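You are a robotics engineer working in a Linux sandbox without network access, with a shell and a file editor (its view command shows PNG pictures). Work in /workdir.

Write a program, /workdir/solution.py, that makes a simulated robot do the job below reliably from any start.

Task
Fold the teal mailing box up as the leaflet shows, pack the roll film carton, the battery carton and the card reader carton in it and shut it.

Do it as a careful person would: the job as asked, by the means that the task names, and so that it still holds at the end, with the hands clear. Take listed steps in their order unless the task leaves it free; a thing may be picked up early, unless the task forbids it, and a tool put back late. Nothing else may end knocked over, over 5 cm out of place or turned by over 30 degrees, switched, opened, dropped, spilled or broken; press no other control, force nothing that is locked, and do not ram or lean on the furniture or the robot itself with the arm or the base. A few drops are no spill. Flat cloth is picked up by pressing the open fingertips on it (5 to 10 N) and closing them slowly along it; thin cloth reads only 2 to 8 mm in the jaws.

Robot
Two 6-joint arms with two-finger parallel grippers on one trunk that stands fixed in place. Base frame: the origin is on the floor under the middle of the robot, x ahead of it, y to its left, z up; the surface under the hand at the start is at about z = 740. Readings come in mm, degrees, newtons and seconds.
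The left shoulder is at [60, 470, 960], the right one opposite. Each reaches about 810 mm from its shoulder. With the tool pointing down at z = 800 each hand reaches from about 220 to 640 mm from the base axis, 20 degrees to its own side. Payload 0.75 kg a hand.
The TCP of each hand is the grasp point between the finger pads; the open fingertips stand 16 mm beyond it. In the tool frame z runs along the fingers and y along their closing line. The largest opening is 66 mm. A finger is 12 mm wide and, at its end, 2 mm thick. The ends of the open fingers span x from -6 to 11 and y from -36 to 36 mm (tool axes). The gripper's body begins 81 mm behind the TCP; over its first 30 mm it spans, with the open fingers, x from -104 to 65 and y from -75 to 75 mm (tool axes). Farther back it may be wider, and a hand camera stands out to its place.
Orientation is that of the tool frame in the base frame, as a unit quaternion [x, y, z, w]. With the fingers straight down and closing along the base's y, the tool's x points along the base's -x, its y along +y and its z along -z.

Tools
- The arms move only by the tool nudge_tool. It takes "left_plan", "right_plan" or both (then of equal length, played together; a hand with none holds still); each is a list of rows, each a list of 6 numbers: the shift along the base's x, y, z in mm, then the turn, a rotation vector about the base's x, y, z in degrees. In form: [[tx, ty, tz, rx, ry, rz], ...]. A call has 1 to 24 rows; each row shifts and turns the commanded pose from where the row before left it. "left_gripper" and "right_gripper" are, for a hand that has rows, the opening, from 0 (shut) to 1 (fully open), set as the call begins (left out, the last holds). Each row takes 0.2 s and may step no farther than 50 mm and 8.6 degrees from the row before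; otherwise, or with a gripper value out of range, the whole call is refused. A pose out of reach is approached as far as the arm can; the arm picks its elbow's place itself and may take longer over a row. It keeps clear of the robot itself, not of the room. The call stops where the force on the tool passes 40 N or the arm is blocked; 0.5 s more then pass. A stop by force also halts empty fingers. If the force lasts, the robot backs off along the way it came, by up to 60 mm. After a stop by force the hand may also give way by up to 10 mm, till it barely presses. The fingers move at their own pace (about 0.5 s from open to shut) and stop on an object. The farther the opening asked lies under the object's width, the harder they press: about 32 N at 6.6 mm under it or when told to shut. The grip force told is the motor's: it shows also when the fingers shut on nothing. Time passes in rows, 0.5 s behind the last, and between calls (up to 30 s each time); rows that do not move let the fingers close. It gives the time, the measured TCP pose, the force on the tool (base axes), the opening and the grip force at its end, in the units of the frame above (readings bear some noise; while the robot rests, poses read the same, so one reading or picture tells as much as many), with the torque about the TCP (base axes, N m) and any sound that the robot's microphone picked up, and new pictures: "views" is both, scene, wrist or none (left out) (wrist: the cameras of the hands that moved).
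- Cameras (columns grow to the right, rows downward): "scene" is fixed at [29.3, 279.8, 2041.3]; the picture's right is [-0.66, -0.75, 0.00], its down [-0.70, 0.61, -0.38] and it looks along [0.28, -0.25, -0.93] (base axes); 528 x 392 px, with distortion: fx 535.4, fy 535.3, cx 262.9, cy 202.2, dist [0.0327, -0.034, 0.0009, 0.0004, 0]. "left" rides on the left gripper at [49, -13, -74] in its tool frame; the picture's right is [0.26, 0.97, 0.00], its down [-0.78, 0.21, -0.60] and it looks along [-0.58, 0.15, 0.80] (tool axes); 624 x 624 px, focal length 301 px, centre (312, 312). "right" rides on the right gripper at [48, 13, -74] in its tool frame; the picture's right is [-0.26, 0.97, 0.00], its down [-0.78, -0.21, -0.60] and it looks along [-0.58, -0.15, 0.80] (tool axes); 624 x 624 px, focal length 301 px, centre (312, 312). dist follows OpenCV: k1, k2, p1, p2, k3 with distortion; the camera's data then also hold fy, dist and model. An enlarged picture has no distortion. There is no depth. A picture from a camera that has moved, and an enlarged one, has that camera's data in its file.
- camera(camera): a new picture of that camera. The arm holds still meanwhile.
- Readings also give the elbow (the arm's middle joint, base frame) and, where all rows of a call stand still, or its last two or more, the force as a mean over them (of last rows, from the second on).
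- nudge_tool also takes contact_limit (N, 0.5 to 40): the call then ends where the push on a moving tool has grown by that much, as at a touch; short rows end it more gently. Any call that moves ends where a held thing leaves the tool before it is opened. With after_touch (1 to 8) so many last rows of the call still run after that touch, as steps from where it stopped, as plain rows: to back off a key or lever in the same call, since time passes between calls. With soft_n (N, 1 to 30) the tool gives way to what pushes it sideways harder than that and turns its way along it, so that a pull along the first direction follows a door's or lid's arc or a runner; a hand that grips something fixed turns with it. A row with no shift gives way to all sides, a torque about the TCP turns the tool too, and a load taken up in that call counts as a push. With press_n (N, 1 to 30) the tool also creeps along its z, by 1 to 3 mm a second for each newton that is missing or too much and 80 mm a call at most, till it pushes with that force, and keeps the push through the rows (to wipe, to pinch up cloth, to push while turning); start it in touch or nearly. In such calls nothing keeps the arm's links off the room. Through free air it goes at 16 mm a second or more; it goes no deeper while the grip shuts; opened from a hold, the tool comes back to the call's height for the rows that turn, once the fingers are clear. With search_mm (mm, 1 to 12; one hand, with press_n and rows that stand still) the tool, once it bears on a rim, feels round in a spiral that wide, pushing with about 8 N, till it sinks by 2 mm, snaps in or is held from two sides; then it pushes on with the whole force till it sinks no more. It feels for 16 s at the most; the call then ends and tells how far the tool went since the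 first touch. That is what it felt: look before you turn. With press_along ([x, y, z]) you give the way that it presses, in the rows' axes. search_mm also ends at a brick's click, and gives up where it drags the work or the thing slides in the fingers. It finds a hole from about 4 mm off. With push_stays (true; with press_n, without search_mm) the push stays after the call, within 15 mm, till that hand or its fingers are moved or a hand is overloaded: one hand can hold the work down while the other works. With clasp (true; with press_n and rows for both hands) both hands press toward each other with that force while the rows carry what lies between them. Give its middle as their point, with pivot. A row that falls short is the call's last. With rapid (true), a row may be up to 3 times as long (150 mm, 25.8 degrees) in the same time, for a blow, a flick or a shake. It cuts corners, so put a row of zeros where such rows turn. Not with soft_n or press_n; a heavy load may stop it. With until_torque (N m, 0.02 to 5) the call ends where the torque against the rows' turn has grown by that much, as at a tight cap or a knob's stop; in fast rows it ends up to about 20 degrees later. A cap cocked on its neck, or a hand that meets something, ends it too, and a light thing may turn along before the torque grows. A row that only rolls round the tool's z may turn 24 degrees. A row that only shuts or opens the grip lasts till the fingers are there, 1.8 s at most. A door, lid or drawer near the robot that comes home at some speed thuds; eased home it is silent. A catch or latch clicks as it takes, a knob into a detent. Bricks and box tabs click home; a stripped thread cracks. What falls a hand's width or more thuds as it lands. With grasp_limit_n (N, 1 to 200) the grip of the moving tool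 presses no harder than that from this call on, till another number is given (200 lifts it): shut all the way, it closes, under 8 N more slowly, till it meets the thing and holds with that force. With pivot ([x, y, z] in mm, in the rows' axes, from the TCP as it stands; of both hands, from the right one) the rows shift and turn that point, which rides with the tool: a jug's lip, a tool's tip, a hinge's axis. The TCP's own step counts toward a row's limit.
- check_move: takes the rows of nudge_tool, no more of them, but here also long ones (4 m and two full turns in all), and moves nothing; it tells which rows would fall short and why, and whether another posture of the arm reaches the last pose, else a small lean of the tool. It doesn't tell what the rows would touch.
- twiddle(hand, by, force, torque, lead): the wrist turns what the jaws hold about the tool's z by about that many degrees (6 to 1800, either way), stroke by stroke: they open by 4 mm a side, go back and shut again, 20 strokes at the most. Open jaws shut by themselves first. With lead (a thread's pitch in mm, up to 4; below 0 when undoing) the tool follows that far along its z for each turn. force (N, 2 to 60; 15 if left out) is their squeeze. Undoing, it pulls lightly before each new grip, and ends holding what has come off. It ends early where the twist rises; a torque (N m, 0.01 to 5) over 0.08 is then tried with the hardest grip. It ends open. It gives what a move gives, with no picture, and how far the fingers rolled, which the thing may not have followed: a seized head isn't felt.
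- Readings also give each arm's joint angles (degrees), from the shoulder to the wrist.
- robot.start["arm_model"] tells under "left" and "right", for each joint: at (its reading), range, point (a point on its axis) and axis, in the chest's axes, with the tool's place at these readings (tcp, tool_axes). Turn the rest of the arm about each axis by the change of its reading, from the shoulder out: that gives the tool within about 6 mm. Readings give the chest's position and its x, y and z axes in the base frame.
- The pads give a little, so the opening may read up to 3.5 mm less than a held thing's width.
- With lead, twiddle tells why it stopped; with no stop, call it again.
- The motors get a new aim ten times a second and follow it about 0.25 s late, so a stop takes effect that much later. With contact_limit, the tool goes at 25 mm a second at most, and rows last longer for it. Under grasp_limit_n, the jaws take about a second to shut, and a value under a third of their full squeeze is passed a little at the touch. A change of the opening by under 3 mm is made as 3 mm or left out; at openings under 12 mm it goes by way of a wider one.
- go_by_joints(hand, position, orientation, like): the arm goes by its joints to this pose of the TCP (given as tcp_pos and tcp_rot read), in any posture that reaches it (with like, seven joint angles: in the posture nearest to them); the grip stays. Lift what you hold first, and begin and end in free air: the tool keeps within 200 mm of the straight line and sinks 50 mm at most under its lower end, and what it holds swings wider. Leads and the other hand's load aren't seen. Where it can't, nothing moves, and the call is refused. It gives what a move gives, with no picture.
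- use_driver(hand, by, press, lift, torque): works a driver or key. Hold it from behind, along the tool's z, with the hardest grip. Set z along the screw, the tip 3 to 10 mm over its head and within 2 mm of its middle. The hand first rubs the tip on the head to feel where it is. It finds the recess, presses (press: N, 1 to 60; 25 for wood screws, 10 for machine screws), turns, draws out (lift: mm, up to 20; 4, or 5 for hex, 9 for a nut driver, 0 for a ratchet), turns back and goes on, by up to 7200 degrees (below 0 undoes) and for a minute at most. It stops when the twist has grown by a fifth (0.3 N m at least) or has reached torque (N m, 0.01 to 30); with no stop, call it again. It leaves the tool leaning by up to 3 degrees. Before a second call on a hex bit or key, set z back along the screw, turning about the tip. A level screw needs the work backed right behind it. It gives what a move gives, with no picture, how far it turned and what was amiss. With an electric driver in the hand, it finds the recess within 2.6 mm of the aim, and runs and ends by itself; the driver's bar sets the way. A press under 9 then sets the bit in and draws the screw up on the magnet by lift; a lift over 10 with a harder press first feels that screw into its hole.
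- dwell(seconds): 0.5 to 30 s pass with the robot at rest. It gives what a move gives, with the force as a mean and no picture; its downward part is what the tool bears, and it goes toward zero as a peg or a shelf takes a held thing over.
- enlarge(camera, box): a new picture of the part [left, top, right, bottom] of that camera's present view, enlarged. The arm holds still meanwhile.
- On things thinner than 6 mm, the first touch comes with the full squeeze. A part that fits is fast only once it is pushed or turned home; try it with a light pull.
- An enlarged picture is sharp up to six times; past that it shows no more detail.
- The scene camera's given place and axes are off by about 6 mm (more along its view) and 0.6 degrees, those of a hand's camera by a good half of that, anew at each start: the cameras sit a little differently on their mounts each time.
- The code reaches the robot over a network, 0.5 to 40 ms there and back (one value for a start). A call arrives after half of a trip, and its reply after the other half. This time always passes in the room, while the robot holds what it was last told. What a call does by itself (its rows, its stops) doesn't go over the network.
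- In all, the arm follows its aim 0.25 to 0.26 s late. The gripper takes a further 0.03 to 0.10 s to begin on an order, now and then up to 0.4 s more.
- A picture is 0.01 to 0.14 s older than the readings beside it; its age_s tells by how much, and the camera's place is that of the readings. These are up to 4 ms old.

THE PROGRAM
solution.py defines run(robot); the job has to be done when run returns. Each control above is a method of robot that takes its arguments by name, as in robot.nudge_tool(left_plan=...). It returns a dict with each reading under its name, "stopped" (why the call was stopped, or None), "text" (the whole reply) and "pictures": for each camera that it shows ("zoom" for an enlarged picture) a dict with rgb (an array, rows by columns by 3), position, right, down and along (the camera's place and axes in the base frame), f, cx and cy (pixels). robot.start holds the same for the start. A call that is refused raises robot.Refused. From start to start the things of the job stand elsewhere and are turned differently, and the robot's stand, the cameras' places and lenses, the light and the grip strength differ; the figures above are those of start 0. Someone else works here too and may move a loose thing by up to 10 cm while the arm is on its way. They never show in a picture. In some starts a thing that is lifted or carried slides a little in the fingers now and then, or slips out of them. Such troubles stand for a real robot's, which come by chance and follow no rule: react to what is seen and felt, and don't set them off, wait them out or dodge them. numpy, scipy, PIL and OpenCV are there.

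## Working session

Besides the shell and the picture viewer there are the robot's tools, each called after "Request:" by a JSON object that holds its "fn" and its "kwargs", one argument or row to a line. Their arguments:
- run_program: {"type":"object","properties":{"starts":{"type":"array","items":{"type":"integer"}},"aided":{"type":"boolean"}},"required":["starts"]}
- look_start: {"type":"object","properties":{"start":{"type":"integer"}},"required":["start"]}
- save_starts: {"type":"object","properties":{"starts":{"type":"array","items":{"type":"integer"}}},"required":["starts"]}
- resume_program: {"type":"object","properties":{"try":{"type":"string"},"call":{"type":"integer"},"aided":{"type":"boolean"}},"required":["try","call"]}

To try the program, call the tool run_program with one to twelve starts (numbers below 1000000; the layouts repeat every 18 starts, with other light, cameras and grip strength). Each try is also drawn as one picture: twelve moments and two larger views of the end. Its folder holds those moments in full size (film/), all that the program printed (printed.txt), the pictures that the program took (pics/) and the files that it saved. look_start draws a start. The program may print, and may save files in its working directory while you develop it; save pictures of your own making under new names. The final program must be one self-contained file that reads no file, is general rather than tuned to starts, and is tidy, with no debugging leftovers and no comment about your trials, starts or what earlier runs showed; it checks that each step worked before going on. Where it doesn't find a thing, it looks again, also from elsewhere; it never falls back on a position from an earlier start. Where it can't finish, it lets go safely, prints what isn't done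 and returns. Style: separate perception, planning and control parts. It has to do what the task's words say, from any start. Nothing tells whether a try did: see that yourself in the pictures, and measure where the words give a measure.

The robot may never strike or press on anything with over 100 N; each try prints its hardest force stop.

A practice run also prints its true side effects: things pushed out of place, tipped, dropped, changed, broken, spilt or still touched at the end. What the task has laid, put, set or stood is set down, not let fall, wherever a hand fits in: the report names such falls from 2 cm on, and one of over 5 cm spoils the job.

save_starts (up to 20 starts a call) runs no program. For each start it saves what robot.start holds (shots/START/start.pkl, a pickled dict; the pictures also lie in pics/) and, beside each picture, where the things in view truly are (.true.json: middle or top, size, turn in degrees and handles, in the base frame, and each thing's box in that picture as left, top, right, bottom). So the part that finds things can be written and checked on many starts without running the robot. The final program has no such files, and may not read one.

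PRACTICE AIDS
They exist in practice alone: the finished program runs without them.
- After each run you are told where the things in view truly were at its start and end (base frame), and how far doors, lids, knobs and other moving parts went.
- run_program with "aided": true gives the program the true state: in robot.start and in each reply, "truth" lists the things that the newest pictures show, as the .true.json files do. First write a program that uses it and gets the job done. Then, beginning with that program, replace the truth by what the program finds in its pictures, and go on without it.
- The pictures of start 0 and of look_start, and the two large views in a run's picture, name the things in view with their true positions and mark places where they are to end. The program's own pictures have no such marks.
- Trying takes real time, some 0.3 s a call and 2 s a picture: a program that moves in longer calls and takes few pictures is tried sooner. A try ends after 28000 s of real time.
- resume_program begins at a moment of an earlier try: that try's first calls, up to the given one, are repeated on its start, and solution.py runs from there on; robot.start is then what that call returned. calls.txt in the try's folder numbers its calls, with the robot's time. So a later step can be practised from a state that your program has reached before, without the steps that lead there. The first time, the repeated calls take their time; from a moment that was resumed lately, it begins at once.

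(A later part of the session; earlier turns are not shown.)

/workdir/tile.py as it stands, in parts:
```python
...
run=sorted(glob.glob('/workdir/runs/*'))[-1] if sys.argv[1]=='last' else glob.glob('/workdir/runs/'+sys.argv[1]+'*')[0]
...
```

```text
truly, at the start (base frame, mm): teal mailing box middle [429.0, -24.0, 741.0], turned 10.0 degrees; roll film carton middle [544.0, -299.0, 762.0], turned 88.0 degrees; teal mailing box inside top [428.0, -22.0, 743.0], turned 10.0 degrees; battery carton middle [459.0, -287.0, 759.0], turned 79.0 degrees; card reader carton middle [374.0, -284.0, 758.0], turned 87.0 degrees; mail order work board middle [459.0, -291.0, 744.0], turned 84.0 degrees; white plug middle [550.0, -430.0, 745.0], turned -90.0 degrees; green plug middle [547.0, -464.0, 746.0], turned -90.0 degrees; yellow plug middle [539.0, -501.0, 747.0], turned -90.0 degrees; teal mailing box left side middle [317.0, -43.0, 741.0], turned to -0.0 degrees (shut 90.0, open 0.0); teal mailing box left back ear middle [301.0, 53.0, 741.0], turned to 0.0 degrees (shut 90.0, open 0.0); teal mailing box left front ear middle [334.0, -139.0, 741.0], turned to -0.0 degrees (shut 90.0, open 0.0); teal mailing box back wall middle [412.0, 73.0, 741.0], turned to -0.0 degrees (shut 90.0, open 0.0); teal mailing box inner wall middle [456.0, -179.0, 741.0], turned to -0.0 degrees (shut 90.0, open 0.0); teal mailing box left lid wing middle [295.0, 150.0, 741.0], turned to 0.0 degrees (shut 90.0, open 0.0); teal mailing box wall top middle [450.0, -150.0, 741.0], turned to -0.0 degrees (shut 90.0, open 0.0)
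truly, at the end (base frame, mm): teal mailing box middle [335.0, 28.0, 741.0], turned -4.0 degrees; teal mailing box inside top [335.0, 29.0, 743.0], turned -4.0 degrees; yellow plug middle [539.0, -501.0, 747.0], turned -90.0 degrees; green plug middle [547.0, -464.0, 746.0], turned -90.0 degrees; blue plug middle [550.0, 510.0, 746.0], turned -90.0 degrees; mail order work board middle [459.0, -290.0, 744.0], turned 84.0 degrees; white plug middle [550.0, -430.0, 745.0], turned -90.0 degrees; red plug middle [550.0, 550.0, 746.0], turned -90.0 degrees; teal mailing box left back ear middle [282.0, 100.0, 768.0], turned to 89.4 degrees (shut 90.0, open 0.0); teal mailing box back wall middle [339.0, 100.0, 768.0], turned to 87.6 degrees (shut 90.0, open 0.0)
truly, parts that move: teal mailing box left side turns from 90 (shut) to 0 (open) degrees: -0 at the start, -0 to 142.2 on the way, 89.2 at the end; teal mailing box left back ear turns from 90 (shut) to 0 (open) degrees: 0 at the start, -13.8 to 172 on the way, 89.4 at the end; teal mailing box left front ear turns from 90 (shut) to 0 (open) degrees: -0 at the start, -13.8 to 142.2 on the way, 89.6 at the end; teal mailing box back wall turns from 90 (shut) to 0 (open) degrees: -0 at the start, -1.2 to 90.5 on the way, 87.6 at the end; teal mailing box inner wall turns from 90 (shut) to 0 (open) degrees: -0 at the start, -0 to 121 on the way, 91.7 at the end; teal mailing box left lid wing turns from 90 (shut) to 0 (open) degrees: 0 at the start, 0 to 172 on the way, 90.8 at the end; teal mailing box wall top turns from 90 (shut) to 0 (open) degrees: -0 at the start, -0 to 88.9 on the way, 88.7 at the end; teal mailing box lid flap turns from 90 (shut) to 0 (open) degrees: 0 at the start, 0 to 120.4 on the way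, 86.8 at the end
While lifting the left wing: the edge has slipped out of the fingers
The box is folded, packed and shut.

start 40: the program ran to its end; ended at 1403 s after 653 calls; force stops 0; side effects: none; picture: runs/074_start40/film.png
truly, at the start (base frame, mm): teal mailing box middle [487.0, 131.0, 741.0], turned 26.0 degrees; roll film carton middle [401.0, -154.0, 762.0], turned -78.0 degrees; teal mailing box inside top [487.0, 133.0, 743.0], turned 26.0 degrees; battery carton middle [485.0, -145.0, 759.0], turned -87.0 degrees; card reader carton middle [569.0, -129.0, 758.0], turned -79.0 degrees; teal mailing box left back ear middle [343.0, 168.0, 741.0], turned to 0.0 degrees (shut 90.0, open 0.0); teal mailing box left side middle [386.0, 81.0, 741.0], turned to -0.0 degrees (shut 90.0, open 0.0); teal mailing box back wall middle [444.0, 219.0, 741.0], turned to -0.0 degrees (shut 90.0, open 0.0); teal mailing box left lid wing middle [310.0, 260.0, 741.0], turned to 0.0 degrees (shut 90.0, open 0.0); teal mailing box lid middle [403.0, 303.0, 741.0], turned to 0.0 degrees (shut 90.0, open 0.0); teal mailing box left front ear middle [429.0, -6.0, 741.0], turned to -0.0 degrees (shut 90.0, open 0.0); mail order work board middle [485.0, -142.0, 744.0], turned -82.0 degrees; teal mailing box front wall middle [531.0, 43.0, 741.0], turned to -0.0 degrees (shut 90.0, open 0.0); teal mailing box right back ear middle [545.0, 269.0, 741.0], turned to 0.0 degrees (shut 90.0, open 0.0); teal mailing box right side middle [589.0, 181.0, 741.0], turned to -0.0 degrees (shut 90.0, open 0.0); teal mailing box wall top middle [544.0, 16.0, 741.0], turned to -0.0 degrees (shut 90.0, open 0.0)
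truly, at the end (base frame, mm): teal mailing box middle [327.0, 31.0, 741.0], turned -2.0 degrees; yellow plug middle [539.0, -351.0, 747.0], turned -90.0 degrees; blue plug middle [550.0, 660.0, 746.0], turned -90.0 degrees; green plug middle [547.0, -314.0, 746.0], turned -90.0 degrees; white plug middle [550.0, -280.0, 745.0], turned -90.0 degrees; red plug middle [550.0, 700.0, 746.0], turned -90.0 degrees; teal mailing box back wall middle [329.0, 103.0, 768.0], turned to 87.6 degrees (shut 90.0, open 0.0); teal mailing box left back ear middle [272.0, 101.0, 768.0], turned to 89.4 degrees (shut 90.0, open 0.0); teal mailing box right back ear middle [387.0, 97.0, 768.0], turned to 89.4 degrees (shut 90.0, open 0.0)
truly, parts that move: teal mailing box left back ear turns from 90 (shut) to 0 (open) degrees: 0 at the start, -16 to 172 on the way, 89.4 at the end; teal mailing box left side turns from 90 (shut) to 0 (open) degrees: -0 at the start, -0 to 143.1 on the way, 89.3 at the end; teal mailing box back wall turns from 90 (shut) to 0 (open) degrees: -0 at the start, -1.5 to 90.5 on the way, 87.6 at the end; teal mailing box left lid wing turns from 90 (shut) to 0 (open) degrees: 0 at the start, 0 to 172 on the way, 91.1 at the end; teal mailing box lid turns from 90 (shut) to 0 (open) degrees: 0 at the start, -0.2 to 92.5 on the way, 92.2 at the end; teal mailing box left front ear turns from 90 (shut) to 0 (open) degrees: -0 at the start, -16 to 140.1 on the way, 89.6 at the end; teal mailing box front wall turns from 90 (shut) to 0 (open) degrees: -0 at the start, -0.2 to 90.9 on the way, 89.5 at the end; teal mailing box right back ear turns from 90 (shut) to 0 (open) degrees: 0 at the start, -7 to 172 on the way, 89.4 at the end
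While lifting the right side wall: the edge has slipped out of the fingers
While lifting the left side wall: the edge has slipped out of the fingers
While lifting the left wing: the edge has slipped out of the fingers
While lifting the lid flap: the edge has slipped out of the fingers
While lifting the lid flap: the edge has slipped out of the fingers
While lifting the lid flap: the edge has slipped out of the fingers
The box is folded, packed and shut.

start 41: the program ran to its end; ended at 1145 s after 526 calls; force stops 0; side effects: none; picture: runs/074_start41/film.png
truly, at the start (base frame, mm): teal mailing box middle [352.0, 77.0, 741.0], turned -2.0 degrees; roll film carton middle [535.0, -252.0, 762.0], turned 82.0 degrees; teal mailing box inside top [352.0, 79.0, 743.0], turned -2.0 degrees; battery carton middle [453.0, -231.0, 759.0], turned 73.0 degrees; card reader carton middle [369.0, -217.0, 758.0], turned 81.0 degrees; teal mailing box back wall middle [356.0, 175.0, 741.0], turned to -0.0 degrees (shut 90.0, open 0.0); teal mailing box left side middle [239.0, 82.0, 741.0], turned to -0.0 degrees (shut 90.0, open 0.0); teal mailing box front wall middle [348.0, -21.0, 741.0], turned to -0.0 degrees (shut 90.0, open 0.0); teal mailing box left back ear middle [243.0, 180.0, 741.0], turned to 0.0 degrees (shut 90.0, open 0.0); teal mailing box right side middle [465.0, 72.0, 741.0], turned to -0.0 degrees (shut 90.0, open 0.0); teal mailing box right back ear middle [469.0, 170.0, 741.0], turned to 0.0 degrees (shut 90.0, open 0.0); teal mailing box wall top middle [346.0, -51.0, 741.0], turned to -0.0 degrees (shut 90.0, open 0.0); teal mailing box left front ear middle [235.0, -15.0, 741.0], turned to -0.0 degrees (shut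 90.0, open 0.0); mail order work board middle [452.0, -234.0, 744.0], turned 78.0 degrees; teal mailing box lid middle [360.0, 268.0, 741.0], turned to 0.0 degrees (shut 90.0, open 0.0); teal mailing box right front ear middle [461.0, -25.0, 741.0], turned to -0.0 degrees (shut 90.0, open 0.0)
truly, at the end (base frame, mm): teal mailing box middle [326.0, 28.0, 741.0], turned -1.0 degrees; teal mailing box inside top [326.0, 29.0, 743.0], turned -1.0 degrees; blue plug middle [450.0, 560.0, 746.0], turned -90.0 degrees; red plug middle [450.0, 600.0, 746.0], turned -90.0 degrees; yellow plug middle [439.0, -451.0, 747.0], turned -90.0 degrees; green plug middle [447.0, -414.0, 746.0], turned -90.0 degrees; white plug middle [450.0, -380.0, 745.0], turned -90.0 degrees; mail order work board middle [453.0, -233.0, 744.0], turned 78.0 degrees; blue lead middle [620.0, 560.0, 743.0]; red lead middle [620.0, 600.0, 743.0]; yellow lead middle [620.0, -450.0, 743.0]; green lead middle [620.0, -415.0, 743.0]; white lead middle [620.0, -380.0, 743.0]
truly, parts that move: teal mailing box back wall turns from 90 (shut) to 0 (open) degrees: -0 at the start, -1.2 to 90.5 on the way, 89.2 at the end; teal mailing box left side turns from 90 (shut) to 0 (open) degrees: -0 at the start, -0 to 141.1 on the way, 89.3 at the end; teal mailing box front wall turns from 90 (shut) to 0 (open) degrees: -0 at the start, -0.2 to 91.2 on the way, 89.5 at the end; teal mailing box left back ear turns from 90 (shut) to 0 (open) degrees: 0 at the start, -11 to 172 on the way, 90.2 at the end; teal mailing box right side turns from 90 (shut) to 0 (open) degrees: -0 at the start, -0 to 139.6 on the way, 89.3 at the end; teal mailing box right back ear turns from 90 (shut) to 0 (open) degrees: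 0 at the start, -8.5 to 172 on the way, 89.8 at the end; teal mailing box wall top turns from 90 (shut) to 0 (open) degrees: -0 at the start, -0 to 90 on the way, 88.7 at the end; teal mailing box left front ear turns from 90 (shut) to 0 (open) degrees: -0 at the start, -11 to 143.5 on the way, 89.6 at the end
While packing the roll film carton: a move was cut short: stopped in row 8 (right hand): the held thing left the tool; the commanded pose is now the measured one
The box is folded, packed and shut.

start 42: the program ran to its end; ended at 1404 s after 665 calls; force stops 1, the hardest at 40 N; side effects: none; picture: runs/074_start42/film.png
truly, at the start (base frame, mm): teal mailing box middle [329.0, 103.0, 741.0], turned -32.0 degrees; roll film carton middle [537.0, -225.0, 762.0], turned 85.0 degrees; teal mailing box inside top [330.0, 105.0, 743.0], turned -32.0 degrees; battery carton middle [453.0, -209.0, 759.0], turned 76.0 degrees; card reader carton middle [368.0, -201.0, 758.0], turned 84.0 degrees; white plug middle [450.0, -330.0, 745.0], turned -90.0 degrees; green plug middle [447.0, -364.0, 746.0], turned -90.0 degrees; yellow plug middle [439.0, -401.0, 747.0], turned -90.0 degrees; mail order work board middle [453.0, -212.0, 744.0], turned 81.0 degrees; teal mailing box right side middle [425.0, 43.0, 741.0], turned to -0.0 degrees (shut 90.0, open 0.0); teal mailing box front wall middle [277.0, 20.0, 741.0], turned to -0.0 degrees (shut 90.0, open 0.0); teal mailing box right front ear middle [373.0, -39.0, 741.0], turned to -0.0 degrees (shut 90.0, open 0.0); teal mailing box wall top middle [261.0, -5.0, 741.0], turned to -0.0 degrees (shut 90.0, open 0.0); teal mailing box back wall middle [382.0, 187.0, 741.0],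 turned to -0.0 degrees (shut 90.0, open 0.0); white lead middle [620.0, -330.0, 743.0]; teal mailing box right back ear middle [477.0, 126.0, 741.0], turned to 0.0 degrees (shut 90.0, open 0.0)
truly, at the end (base frame, mm): teal mailing box middle [339.0, 34.0, 741.0], turned 0.0 degrees; teal mailing box inside top [339.0, 36.0, 743.0], turned 0.0 degrees; yellow plug middle [439.0, -401.0, 747.0], turned -90.0 degrees; green plug middle [447.0, -364.0, 746.0], turned -90.0 degrees; blue plug middle [449.0, 610.0, 746.0], turned -90.0 degrees; white plug middle [450.0, -330.0, 745.0], turned -90.0 degrees; mail order work board middle [453.0, -212.0, 744.0], turned 81.0 degrees; yellow lead middle [620.0, -400.0, 743.0]; green lead middle [620.0, -365.0, 743.0]; blue lead middle [620.0, 610.0, 743.0]; white lead middle [620.0, -330.0, 743.0]; red lead middle [620.0, 650.0, 743.0]; teal mailing box back wall middle [339.0, 106.0, 768.0], turned to 89.2 degrees (shut 90.0, open 0.0); teal mailing box left back ear middle [282.0, 103.0, 768.0], turned to 90.1 degrees (shut 90.0, open 0.0)
truly, parts that move: teal mailing box right side turns from 90 (shut) to 0 (open) degrees: -0 at the start, -0 to 139.3 on the way, 89.3 at the end; teal mailing box front wall turns from 90 (shut) to 0 (open) degrees: -0 at the start, -0.2 to 90.8 on the way, 89.5 at the end; teal mailing box right front ear turns from 90 (shut) to 0 (open) degrees: -0 at the start, -7.9 to 143.6 on the way, 89.6 at the end; teal mailing box wall top turns from 90 (shut) to 0 (open) degrees: -0 at the start, -0 to 88.7 on the way, 88.7 at the end; teal mailing box back wall turns from 90 (shut) to 0 (open) degrees: -0 at the start, -1.5 to 90.5 on the way, 89.2 at the end; teal mailing box right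 back ear turns from 90 (shut) to 0 (open) degrees: 0 at the start, -7.8 to 172 on the way, 89.6 at the end; teal mailing box left lid wing turns from 90 (shut) to 0 (open) degrees: 0 at the start, 0 to 172 on the way, 90.9 at the end; teal mailing box lid flap turns from 90 (shut) to 0 (open) degrees: 0 at the start, 0 to 108.6 on the way, 87.2 at the end
While lifting the right side wall: the edge has slipped out of the fingers
While lifting the left side wall: the edge has slipped out of the fingers
While creasing the inner wall: a move was cut short: stopped in row 9 (right hand): the force on the tool passed its limit at 40 N (the readings are from after the stop); the commanded pose is now the measured one
While lifting the right wing: the edge has slipped out of the fingers
While lifting the left wing: the edge has slipped out of the fingers
While lifting the lid flap: the edge has slipped out of the fingers
While packing the roll film carton: a move was cut short: stopped in row 5 (right hand): the held thing left the tool; the commanded pose is now the measured one
The box is folded, packed and shut.

start 43: the program ran to its end; ended at 1221 s after 575 calls; force stops 1, the hardest at 40 N; side effects: none; picture: runs/074_start43/film.png
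truly, at the start (base frame, mm): teal mailing box middle [304.0, 108.0, 741.0], turned -18.0 degrees; roll film carton middle [335.0, -228.0, 762.0], turned -100.0 degrees; teal mailing box inside top [304.0, 110.0, 743.0], turned -18.0 degrees; battery carton middle [417.0, -251.0, 759.0], turned -109.0 degrees; card reader carton middle [500.0, -267.0, 758.0], turned -101.0 degrees; mail order work board middle [417.0, -248.0, 744.0], turned -104.0 degrees; white plug middle [450.0, -380.0, 745.0], turned -90.0 degrees; green plug middle [447.0, -414.0, 746.0], turned -90.0 degrees; yellow plug middle [439.0, -451.0, 747.0], turned -90.0 degrees; white lead middle [620.0, -380.0, 743.0]; green lead middle [620.0, -415.0, 743.0]; teal mailing box front wall middle [274.0, 15.0, 741.0], turned to -0.0 degrees (shut 90.0, open 0.0); teal mailing box wall top middle [264.0, -14.0, 741.0], turned to -0.0 degrees (shut 90.0, open 0.0); teal mailing box left side middle [196.0, 143.0, 741.0], turned to -0.0 degrees (shut 90.0, open 0.0); teal mailing box left front ear middle [166.0, 50.0, 741.0], turned to -0.0 degrees (shut 90.0, open 0.0); yellow lead middle [620.0, -450.0, 743.0]
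truly, at the end (base frame, mm): teal mailing box middle [337.0, 28.0, 741.0], turned -4.0 degrees; teal mailing box inside top [337.0, 30.0, 743.0], turned -4.0 degrees; yellow plug middle [439.0, -451.0, 747.0], turned -90.0 degrees; green plug middle [447.0, -414.0, 746.0], turned -90.0 degrees; blue plug middle [450.0, 560.0, 746.0], turned -90.0 degrees; white plug middle [450.0, -380.0, 745.0], turned -90.0 degrees; red plug middle [450.0, 600.0, 746.0], turned -90.0 degrees; mail order work board middle [418.0, -248.0, 744.0], turned -104.0 degrees; yellow lead middle [620.0, -450.0, 743.0]; green lead middle [620.0, -415.0, 743.0]; white lead middle [620.0, -380.0, 743.0]; blue lead middle [620.0, 560.0, 743.0]; red lead middle [620.0, 600.0, 743.0]; teal mailing box left back ear middle [284.0, 100.0, 768.0], turned to 89.5 degrees (shut 90.0, open 0.0); teal mailing box back wall middle [342.0, 100.0, 768.0], turned to 87.6 degrees (shut 90.0, open 0.0)
truly, parts that move: teal mailing box front wall turns from 90 (shut) to 0 (open) degrees: -0 at the start, -0.2 to 90.8 on the way, 89.5 at the end; teal mailing box wall top turns from 90 (shut) to 0 (open) degrees: -0 at the start, -1.8 to 89.9 on the way, 88.9 at the end; teal mailing box left side turns from 90 (shut) to 0 (open) degrees: -0 at the start, -0 to 141.2 on the way, 89.3 at the end; teal mailing box left front ear turns from 90 (shut) to 0 (open) degrees: -0 at the start, -11.9 to 143.1 on the way, 89.6 at the end; teal mailing box lid flap turns from 90 (shut) to 0 (open) degrees: 0 at the start, 0 to 106.9 on the way, 86.1 at the end; teal mailing box left lid wing turns from 90 (shut) to 0 (open) degrees: 0 at the start, 0 to 172 on the way, 90.9 at the end; teal mailing box lid turns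 from 90 (shut) to 0 (open) degrees: 0 at the start, -0.2 to 92.4 on the way, 92.4 at the end; teal mailing box left back ear turns from 90 (shut) to 0 (open) degrees: 0 at the start, -11.9 to 172 on the way, 89.5 at the end
While lifting the inner wall: the edge has slipped out of the fingers
While lifting the left wing: a move was cut short: stopped in row 7 (left hand): the force on the tool passed its limit at 40 N (the readings are from after the stop); the commanded pose is now the measured one
The box is folded, packed and shut.

start 44: the program ran to its end; ended at 1279 s after 589 calls; force stops 2, the hardest at 40 N; side effects: none; picture: runs/074_start44/film.png
truly, at the start (base frame, mm): teal mailing box middle [382.0, 172.0, 741.0], turned -18.0 degrees; roll film carton middle [508.0, -153.0, 762.0], turned 81.0 degrees; teal mailing box inside top [383.0, 173.0, 743.0], turned -18.0 degrees; battery carton middle [425.0, -132.0, 759.0], turned 72.0 degrees; card reader carton middle [341.0, -118.0, 758.0], turned 80.0 degrees; teal mailing box left side middle [275.0, 207.0, 741.0], turned to -0.0 degrees (shut 90.0, open 0.0); teal mailing box front wall middle [352.0, 78.0, 741.0], turned to -0.0 degrees (shut 90.0, open 0.0); teal mailing box left front ear middle [245.0, 114.0, 741.0], turned to -0.0 degrees (shut 90.0, open 0.0); teal mailing box wall top middle [342.0, 50.0, 741.0], turned to -0.0 degrees (shut 90.0, open 0.0); teal mailing box inner wall middle [333.0, 22.0, 741.0], turned to -0.0 degrees (shut 90.0, open 0.0); mail order work board middle [425.0, -135.0, 744.0], turned 77.0 degrees; teal mailing box back wall middle [413.0, 265.0, 741.0], turned to -0.0 degrees (shut 90.0, open 0.0); teal mailing box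 left back ear middle [306.0, 300.0, 741.0], turned to 0.0 degrees (shut 90.0, open 0.0); teal mailing box right side middle [490.0, 136.0, 741.0], turned to -0.0 degrees (shut 90.0, open 0.0); teal mailing box right front ear middle [459.0, 44.0, 741.0], turned to -0.0 degrees (shut 90.0, open 0.0); teal mailing box right back ear middle [520.0, 229.0, 741.0], turned to 0.0 degrees (shut 90.0, open 0.0)
truly, at the end (base frame, mm): teal mailing box middle [337.0, 29.0, 741.0], turned -2.0 degrees; blue plug middle [500.0, 660.0, 746.0], turned -90.0 degrees; red plug middle [500.0, 700.0, 746.0], turned -90.0 degrees; yellow plug middle [489.0, -351.0, 747.0], turned -90.0 degrees; green plug middle [497.0, -314.0, 746.0], turned -90.0 degrees; white plug middle [500.0, -280.0, 745.0], turned -90.0 degrees; blue lead middle [670.0, 660.0, 743.0]; mail order work board middle [425.0, -135.0, 744.0], turned 78.0 degrees
truly, parts that move: teal mailing box left side turns from 90 (shut) to 0 (open) degrees: -0 at the start, -0 to 142.5 on the way, 89.4 at the end; teal mailing box front wall turns from 90 (shut) to 0 (open) degrees: -0 at the start, -0.2 to 90.8 on the way, 89.5 at the end; teal mailing box left front ear turns from 90 (shut) to 0 (open) degrees: -0 at the start, -14.7 to 140 on the way, 89.6 at the end; teal mailing box wall top turns from 90 (shut) to 0 (open) degrees: -0 at the start, -0 to 91.6 on the way, 91.6 at the end; teal mailing box inner wall turns from 90 (shut) to 0 (open) degrees: -0 at the start, -0.1 to 121.2 on the way, 88.9 at the end; teal mailing box back wall turns from 90 (shut) to 0 (open) degrees: -0 at the start, -1.4 to 90.5 on the way, 88.1 at the end; teal mailing box left back ear turns from 90 (shut) to 0 (open) degrees: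 0 at the start, -14.6 to 172 on the way, 90.2 at the end; teal mailing box right side turns from 90 (shut) to 0 (open) degrees: -0 at the start, -0 to 139.1 on the way, 89.4 at the end
While lifting the right side wall: a move was cut short: stopped in row 17 (left hand): the force on the tool passed its limit at 40 N (the readings are from after the stop); the commanded pose is now the measured one
While lifting the left side wall: a move was cut short: stopped in row 15 (left hand): the force on the tool passed its limit at 40 N (the readings are from after the stop); the commanded pose is now the measured one
The box is folded, packed and shut.

start 45: the program ran to its end; ended at 1145 s after 524 calls; force stops 0; side effects: none; picture: runs/074_start45/film.png
truly, at the start (base frame, mm): teal mailing box middle [394.0, 89.0, 741.0], turned -24.0 degrees; roll film carton middle [463.0, -272.0, 762.0], turned 89.0 degrees; teal mailing box inside top [394.0, 90.0, 743.0], turned -24.0 degrees; battery carton middle [379.0, -262.0, 759.0], turned 80.0 degrees; card reader carton middle [293.0, -259.0, 758.0], turned 88.0 degrees; teal mailing box left side middle [290.0, 135.0, 741.0], turned to -0.0 degrees (shut 90.0, open 0.0); teal mailing box front wall middle [354.0, -1.0, 741.0], turned to -0.0 degrees (shut 90.0, open 0.0); teal mailing box left front ear middle [251.0, 46.0, 741.0], turned to -0.0 degrees (shut 90.0, open 0.0); teal mailing box wall top middle [342.0, -28.0, 741.0], turned to -0.0 degrees (shut 90.0, open 0.0); teal mailing box back wall middle [434.0, 178.0, 741.0], turned to -0.0 degrees (shut 90.0, open 0.0); teal mailing box left back ear middle [330.0, 224.0, 741.0], turned to 0.0 degrees (shut 90.0, open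 0.0); teal mailing box inner wall middle [330.0, -55.0, 741.0], turned to -0.0 degrees (shut 90.0, open 0.0); teal mailing box right side middle [497.0, 43.0, 741.0], turned to -0.0 degrees (shut 90.0, open 0.0); teal mailing box right front ear middle [457.0, -46.0, 741.0], turned to -0.0 degrees (shut 90.0, open 0.0); mail order work board middle [378.0, -265.0, 744.0], turned 85.0 degrees; teal mailing box right back ear middle [537.0, 132.0, 741.0], turned to 0.0 degrees (shut 90.0, open 0.0)
truly, at the end (base frame, mm): teal mailing box middle [336.0, 29.0, 741.0], turned -4.0 degrees; teal mailing box inside top [336.0, 31.0, 743.0], turned -4.0 degrees; blue plug middle [499.0, 560.0, 746.0], turned -90.0 degrees; red plug middle [499.0, 600.0, 746.0], turned -90.0 degrees; yellow plug middle [489.0, -451.0, 747.0], turned -90.0 degrees; green plug middle [497.0, -414.0, 746.0], turned -90.0 degrees; white plug middle [500.0, -380.0, 745.0], turned -90.0 degrees; mail order work board middle [378.0, -265.0, 744.0], turned 85.0 degrees; yellow lead middle [670.0, -450.0, 743.0]
truly, parts that move: teal mailing box left side turns from 90 (shut) to 0 (open) degrees: -0 at the start, -0 to 141.6 on the way, 89.2 at the end; teal mailing box front wall turns from 90 (shut) to 0 (open) degrees: -0 at the start, -0.2 to 90.9 on the way, 89.5 at the end; teal mailing box left front ear turns from 90 (shut) to 0 (open) degrees: -0 at the start, -12.7 to 145 on the way, 89.6 at the end; teal mailing box wall top turns from 90 (shut) to 0 (open) degrees: -0 at the start, -0 to 89.2 on the way, 88.7 at the end; teal mailing box back wall turns from 90 (shut) to 0 (open) degrees: -0 at the start, -1.4 to 90.5 on the way, 88.8 at the end; teal mailing box left back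 ear turns from 90 (shut) to 0 (open) degrees: 0 at the start, -12.7 to 172 on the way, 89.7 at the end; teal mailing box inner wall turns from 90 (shut) to 0 (open) degrees: -0 at the start, -0 to 122.7 on the way, 91.8 at the end; teal mailing box right side turns from 90 (shut) to 0 (open) degrees: -0 at the start, -0 to 139.5 on the way, 89.2 at the end
While lifting the right wing: the edge has slipped out of the fingers
The box is folded, packed and shut.

start 46: the program ran to its end; ended at 1208 s after 558 calls; force stops 1, the hardest at 40 N; side effects: none; picture: runs/074_start46/film.png
truly, at the start (base frame, mm): teal mailing box middle [398.0, 139.0, 741.0], turned 28.0 degrees; roll film carton middle [391.0, -219.0, 762.0], turned -65.0 degrees; teal mailing box inside top [397.0, 140.0, 743.0], turned 28.0 degrees; battery carton middle [471.0, -191.0, 759.0], turned -74.0 degrees; card reader carton middle [549.0, -156.0, 758.0], turned -66.0 degrees; teal mailing box left side middle [298.0, 85.0, 741.0], turned to -0.0 degrees (shut 90.0, open 0.0); teal mailing box left front ear middle [344.0, -1.0, 741.0], turned to -0.0 degrees (shut 90.0, open 0.0); mail order work board middle [470.0, -188.0, 744.0], turned -69.0 degrees; teal mailing box front wall middle [444.0, 52.0, 741.0], turned to -0.0 degrees (shut 90.0, open 0.0); teal mailing box wall top middle [458.0, 26.0, 741.0], turned to -0.0 degrees (shut 90.0, open 0.0); teal mailing box left back ear middle [252.0, 171.0, 741.0], turned to 0.0 degrees (shut 90.0, open 0.0); teal mailing box inner wall middle [472.0, 0.0, 741.0], turned to -0.0 degrees (shut 90.0, open 0.0); teal mailing box back wall middle [351.0, 225.0, 741.0], turned to -0.0 degrees (shut 90.0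, open 0.0); teal mailing box right side middle [497.0, 192.0, 741.0], turned to -0.0 degrees (shut 90.0, open 0.0); teal mailing box right front ear middle [543.0, 107.0, 741.0], turned to -0.0 degrees (shut 90.0, open 0.0); white plug middle [550.0, -330.0, 745.0], turned -90.0 degrees
truly, at the end (base frame, mm): teal mailing box middle [327.0, 39.0, 741.0], turned -1.0 degrees; teal mailing box inside top [327.0, 40.0, 743.0], turned -1.0 degrees; yellow plug middle [539.0, -401.0, 747.0], turned -90.0 degrees; green plug middle [547.0, -364.0, 746.0], turned -90.0 degrees; blue plug middle [550.0, 610.0, 746.0], turned -90.0 degrees; white plug middle [550.0, -330.0, 745.0], turned -90.0 degrees; red plug middle [550.0, 650.0, 746.0], turned -90.0 degrees; mail order work board middle [470.0, -188.0, 744.0], turned -69.0 degrees; teal mailing box back wall middle [329.0, 111.0, 768.0], turned to 87.6 degrees (shut 90.0, open 0.0); teal mailing box left back ear middle [271.0, 108.0, 768.0], turned to 89.5 degrees (shut 90.0, open 0.0); teal mailing box right back ear middle [386.0, 106.0, 768.0], turned to 89.5 degrees (shut 90.0, open 0.0)
truly, parts that move: teal mailing box left side turns from 90 (shut) to 0 (open) degrees: -0 at the start, -0.1 to 142.6 on the way, 89.4 at the end; teal mailing box left front ear turns from 90 (shut) to 0 (open) degrees: -0 at the start, -14.6 to 141.4 on the way, 89.6 at the end; teal mailing box front wall turns from 90 (shut) to 0 (open) degrees: -0 at the start, -0.2 to 91.1 on the way, 89.5 at the end; teal mailing box wall top turns from 90 (shut) to 0 (open) degrees: -0 at the start, -0 to 90.7 on the way, 90.7 at the end; teal mailing box left back ear turns from 90 (shut) to 0 (open) degrees: 0 at the start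, -14.6 to 172 on the way, 89.5 at the end; teal mailing box inner wall turns from 90 (shut) to 0 (open) degrees: -0 at the start, -0 to 121.1 on the way, 89.8 at the end; teal mailing box back wall turns from 90 (shut) to 0 (open) degrees: -0 at the start, -1.3 to 90.6 on the way, 87.6 at the end; teal mailing box right side turns from 90 (shut) to 0 (open) degrees: -0 at the start, -0 to 139.7 on the way, 89.4 at the end
While lifting the right side wall: the edge has slipped out of the fingers
While lifting the left side wall: the edge has slipped out of the fingers
While lifting the left wing: a move was cut short: stopped in row 7 (left hand): the force on the tool passed its limit at 40 N (the readings are from after the stop); the commanded pose is now the measured one
The box is folded, packed and shut.

start 47: the program ran to its end; ended at 1113 s after 512 calls; force stops 0; side effects: none; picture: runs/074_start47/film.png
truly, at the start (base frame, mm): teal mailing box middle [389.0, 128.0, 741.0], turned 2.0 degrees; roll film carton middle [577.0, -126.0, 762.0], turned 112.0 degrees; teal mailing box inside top [389.0, 130.0, 743.0], turned 2.0 degrees; battery carton middle [495.0, -150.0, 759.0], turned 103.0 degrees; card reader carton middle [416.0, -181.0, 758.0], turned 111.0 degrees; teal mailing box back wall middle [386.0, 226.0, 741.0], turned to -0.0 degrees (shut 90.0, open 0.0); mail order work board middle [496.0, -153.0, 744.0], turned 108.0 degrees; teal mailing box left back ear middle [273.0, 222.0, 741.0], turned to 0.0 degrees (shut 90.0, open 0.0); teal mailing box left side middle [276.0, 125.0, 741.0], turned to -0.0 degrees (shut 90.0, open 0.0); teal mailing box right back ear middle [499.0, 229.0, 741.0], turned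 to 0.0 degrees (shut 90.0, open 0.0); teal mailing box right side middle [502.0, 132.0, 741.0], turned to -0.0 degrees (shut 90.0, open 0.0); teal mailing box lid middle [383.0, 319.0, 741.0], turned to 0.0 degrees (shut 90.0, open 0.0); teal mailing box inner wall middle [394.0, -29.0, 741.0], turned to -0.0 degrees (shut 90.0, open 0.0); teal mailing box front wall middle [392.0, 30.0, 741.0], turned to -0.0 degrees (shut 90.0, open 0.0); teal mailing box left lid wing middle [281.0, 319.0, 741.0], turned to 0.0 degrees (shut 90.0, open 0.0); teal mailing box right lid wing middle [485.0, 326.0, 741.0], turned to 0.0 degrees (shut 90.0, open 0.0)
truly, at the end (base frame, mm): teal mailing box middle [340.0, 30.0, 741.0], turned -6.0 degrees; teal mailing box inside top [340.0, 32.0, 743.0], turned -6.0 degrees; yellow plug middle [539.0, -351.0, 747.0], turned -90.0 degrees; green plug middle [547.0, -314.0, 746.0], turned -90.0 degrees; blue plug middle [549.0, 660.0, 746.0], turned -90.0 degrees; white plug middle [550.0, -280.0, 745.0], turned -90.0 degrees; red plug middle [549.0, 700.0, 746.0], turned -90.0 degrees; teal mailing box left back ear middle [290.0, 105.0, 768.0], turned to 89.4 degrees (shut 90.0, open 0.0); teal mailing box back wall middle [348.0, 103.0, 768.0], turned to 87.4 degrees (shut 90.0, open 0.0)
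truly, parts that move: teal mailing box back wall turns from 90 (shut) to 0 (open) degrees: -0 at the start, -1.4 to 90.5 on the way, 87.4 at the end; teal mailing box left back ear turns from 90 (shut) to 0 (open) degrees: 0 at the start, -11.8 to 172 on the way, 89.4 at the end; teal mailing box left side turns from 90 (shut) to 0 (open) degrees: -0 at the start, -0 to 141.2 on the way, 89.2 at the end; teal mailing box right back ear turns from 90 (shut) to 0 (open) degrees: 0 at the start, -7.6 to 172 on the way, 90.1 at the end; teal mailing box right side turns from 90 (shut) to 0 (open) degrees: -0 at the start, -0 to 138.9 on the way, 89.2 at the end; teal mailing box lid turns from 90 (shut) to 0 (open) degrees: 0 at the start, -0.3 to 90 on the way, 89.3 at the end; teal mailing box inner wall turns from 90 (shut) to 0 (open) degrees: -0 at the start, -0 to 121.1 on the way, 92 at the end; teal mailing box front wall turns from 90 (shut) to 0 (open) degrees: -0 at the start, -0.4 to 90.8 on the way, 89.5 at the end
While lifting the right side wall: the edge has slipped out of the fingers
The box is folded, packed and shut.
```

```bash
cd /workdir && ls runs/074_start38 runs/074_start38/pics | tail -40 && tail -130 runs/074_start38/calls.txt | cut -c1-110 | grep -v nudge_tool
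```

```text
540_right.json
540_right.png
542_right.json
542_right.png
552_right.json
552_right.png
558_right.json
558_right.png
560_zoom.json
560_zoom.png
561_zoom.json
561_zoom.png
564_right.json
564_right.png
566_right.json
566_right.png
569_zoom.json
569_zoom.png
570_zoom.json
570_zoom.png
574_left.json
574_left.png
579_zoom.json
579_zoom.png
581_zoom.json
581_zoom.png
587_zoom.json
587_zoom.png
588_zoom.json
588_zoom.png
589_zoom.json
589_zoom.png
591_zoom.json
591_zoom.png
607_zoom.json
607_zoom.png
609_zoom.json
609_zoom.png
616_zoom.json
616_zoom.png
433 978.7 s enlarge
435 990.3 s enlarge
443 1008.5 s enlarge
445 1015.3 s enlarge
456 1038.8 s enlarge
457 1039.0 s enlarge
460 1045.9 s camera
462 1047.4 s camera
471 1059.8 s camera
479 1068.4 s camera
481 1073.9 s enlarge
482 1074.2 s enlarge
485 1080.7 s camera
487 1082.2 s camera
497 1094.3 s camera
503 1101.1 s camera
505 1106.0 s enlarge
506 1106.2 s enlarge
509 1113.3 s camera
511 1114.8 s camera
514 1119.7 s enlarge
515 1119.9 s enlarge
519 1130.3 s camera
523 1142.6 s enlarge
525 1148.0 s enlarge
531 1159.1 s enlarge
532 1159.3 s enlarge
533 1161.2 s enlarge
535 1166.2 s enlarge
549 1205.1 s dwell
550 1205.1 s enlarge
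552 1210.9 s enlarge
559 1222.3 s enlarge
```

View /workdir/runs/074_start38/film.png

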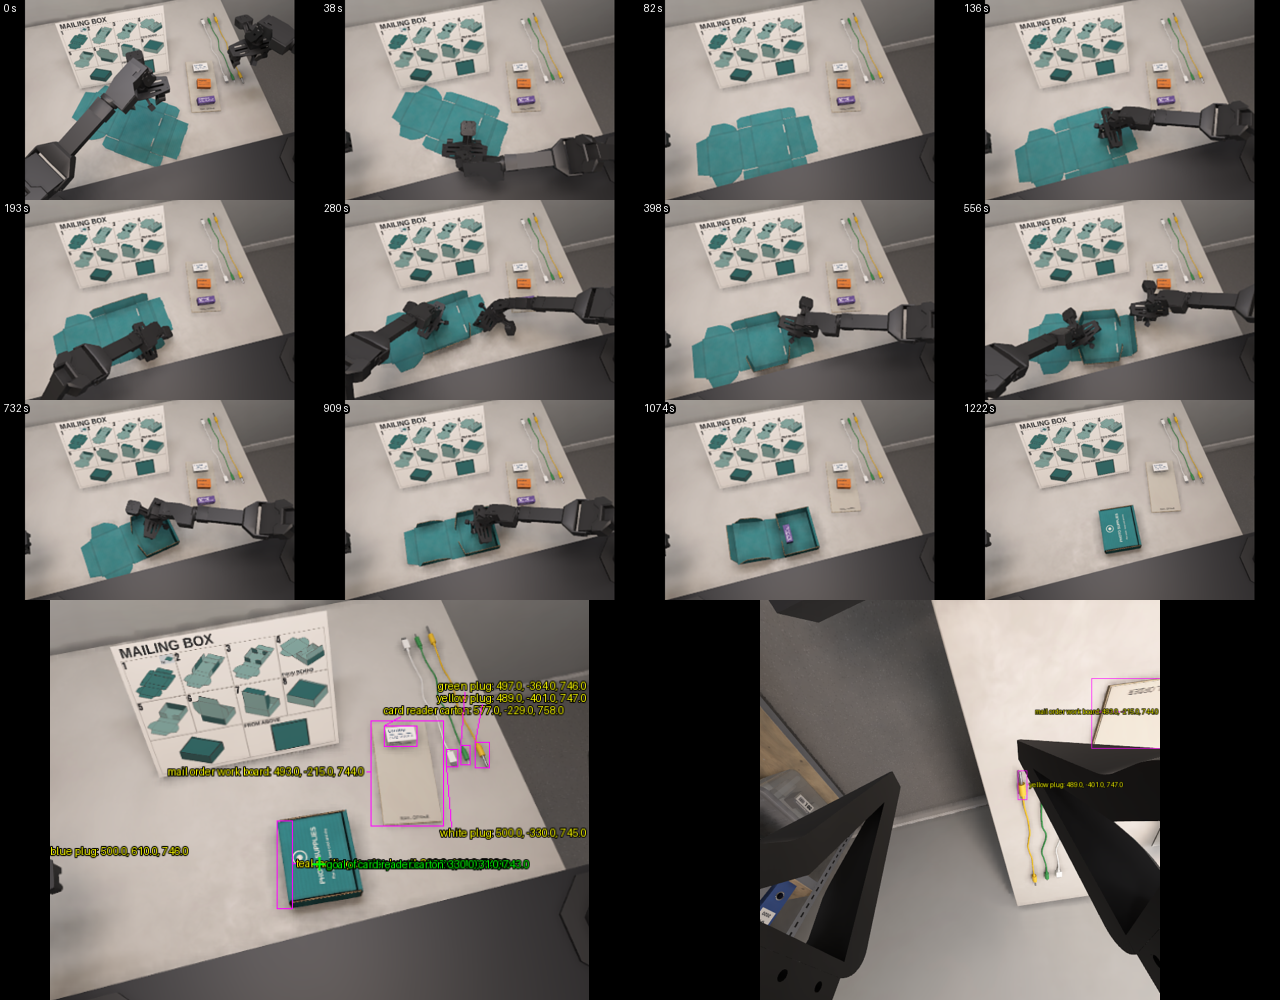

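```bash
cd /workdir && cat tile.py; python3 tile.py 074_start38 4 390 '56[0-9]*' '57[0-9]*' '58[0-9]*'
```

```text
import sys,cv2,numpy as np,glob,os
# usage: tile.py run cols size names...
run=sorted(glob.glob('/workdir/runs/*'))[-1] if sys.argv[1]=='last' else glob.glob('/workdir/runs/'+sys.argv[1]+'*')[0]
cols=int(sys.argv[2]); S=int(sys.argv[3]); F=[]
for n in sys.argv[4:]:
    F+=sorted(glob.glob(run+'/'+(n if '/' in n or n.endswith('g') else 'pics/'+n+'*.png')))
I=[cv2.imread(f) for f in F]
I=[cv2.resize(m,(S,int(m.shape[0]*S/m.shape[1])),interpolation=cv2.INTER_AREA) for m in I]
rows=[]
for i in range(0,len(I),cols):
    H=max(m.shape[0] for m in I[i:i+cols]); c=np.zeros((H,S*cols,3),np.uint8)
    for j,m in enumerate(I[i:i+cols]):
        c[:m.shape[0],j*S:(j+1)*S]=m; cv2.putText(c,os.path.basename(F[i+j])[:-4],(j*S+4,16),0,0.5,(0,255,255),1,cv2.LINE_AA)
    rows.append(c)
cv2.imwrite('/workdir/tmp/t.png',np.vstack(rows)); print(run,len(F))
/workdir/runs/074_start38 12
```

View /workdir/tmp/t.png

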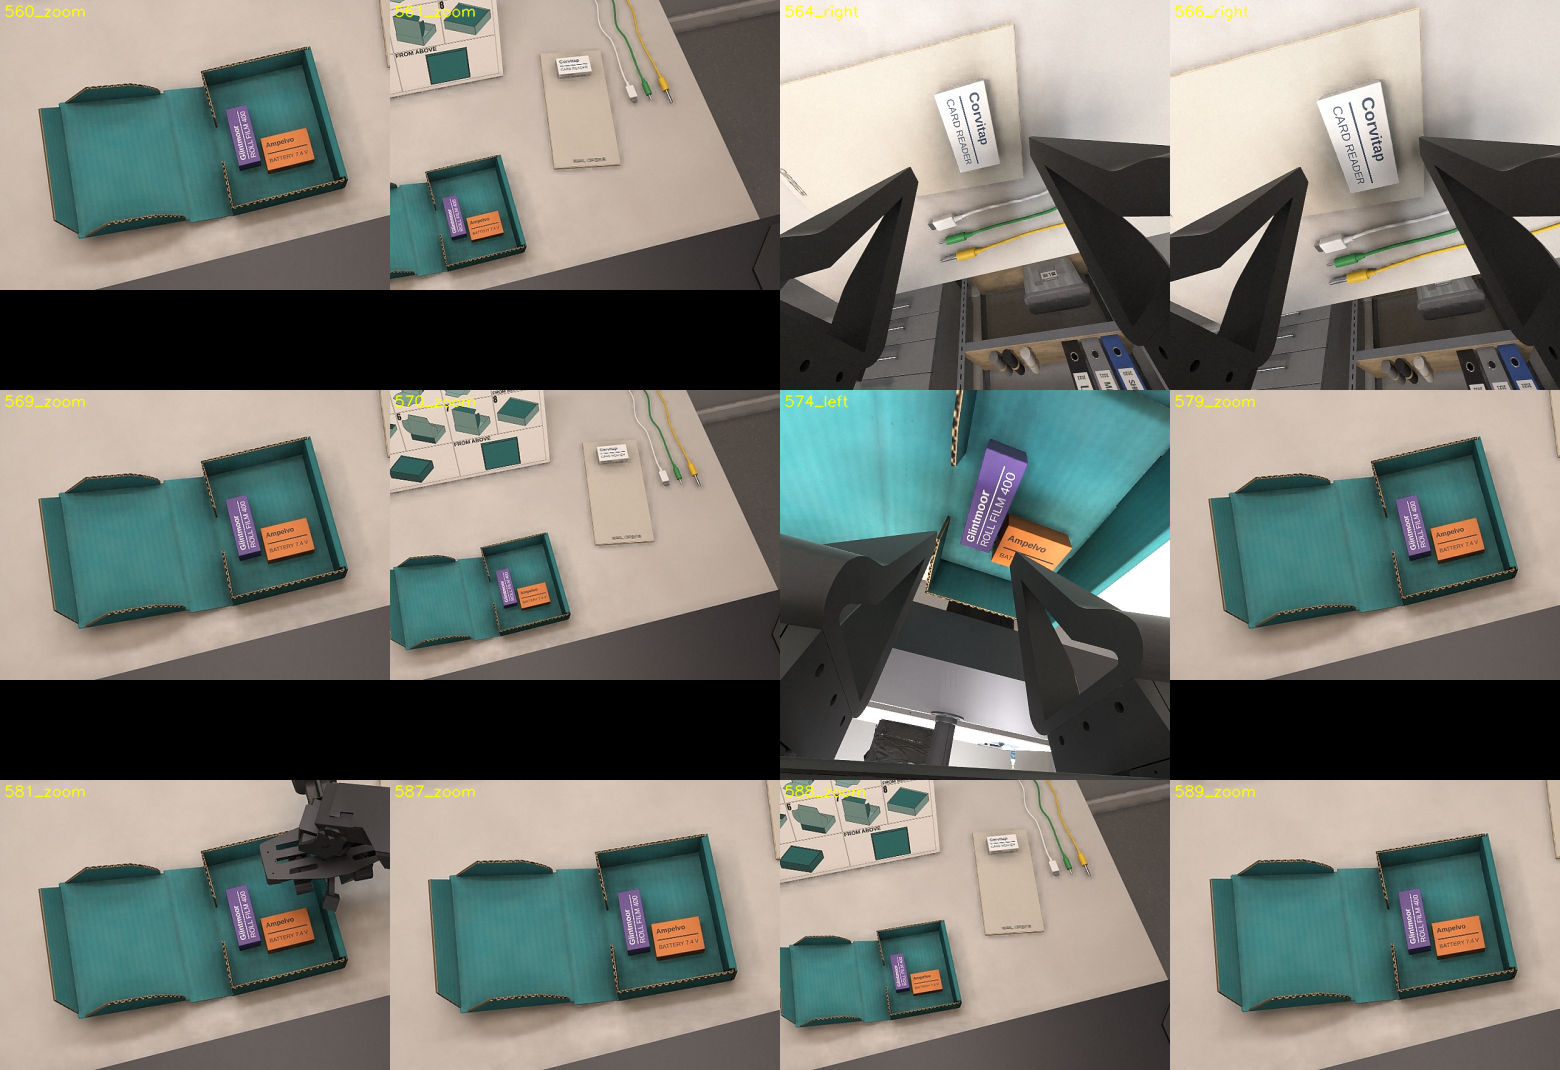

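```bash
cd /workdir && ls runs/074_start36/pics/*.png | tail -28 | xargs -n1 basename | tr '\n' ' '; python3 - <<'E'
import glob,subprocess,os
F=sorted(glob.glob('/workdir/runs/074_start36/pics/*.png'))[-18:-6]
subprocess.run(['python3','tile.py','074_start36','4','390']+[os.path.basename(f)[:3] for f in F])
E
```

```text
592_zoom.png 593_zoom.png 597_right.png 599_right.png 608_right.png 613_right.png 616_zoom.png 617_zoom.png 621_right.png 623_right.png 632_right.png 640_right.png 643_zoom.png 645_zoom.png 651_zoom.png 652_zoom.png 657_left.png 661_zoom.png 663_zoom.png 669_zoom.png 670_zoom.png 671_zoom.png 673_zoom.png 679_zoom.png 681_zoom.png 697_zoom.png 700_zoom.png 708_zoom.png /workdir/runs/074_start36 12
```

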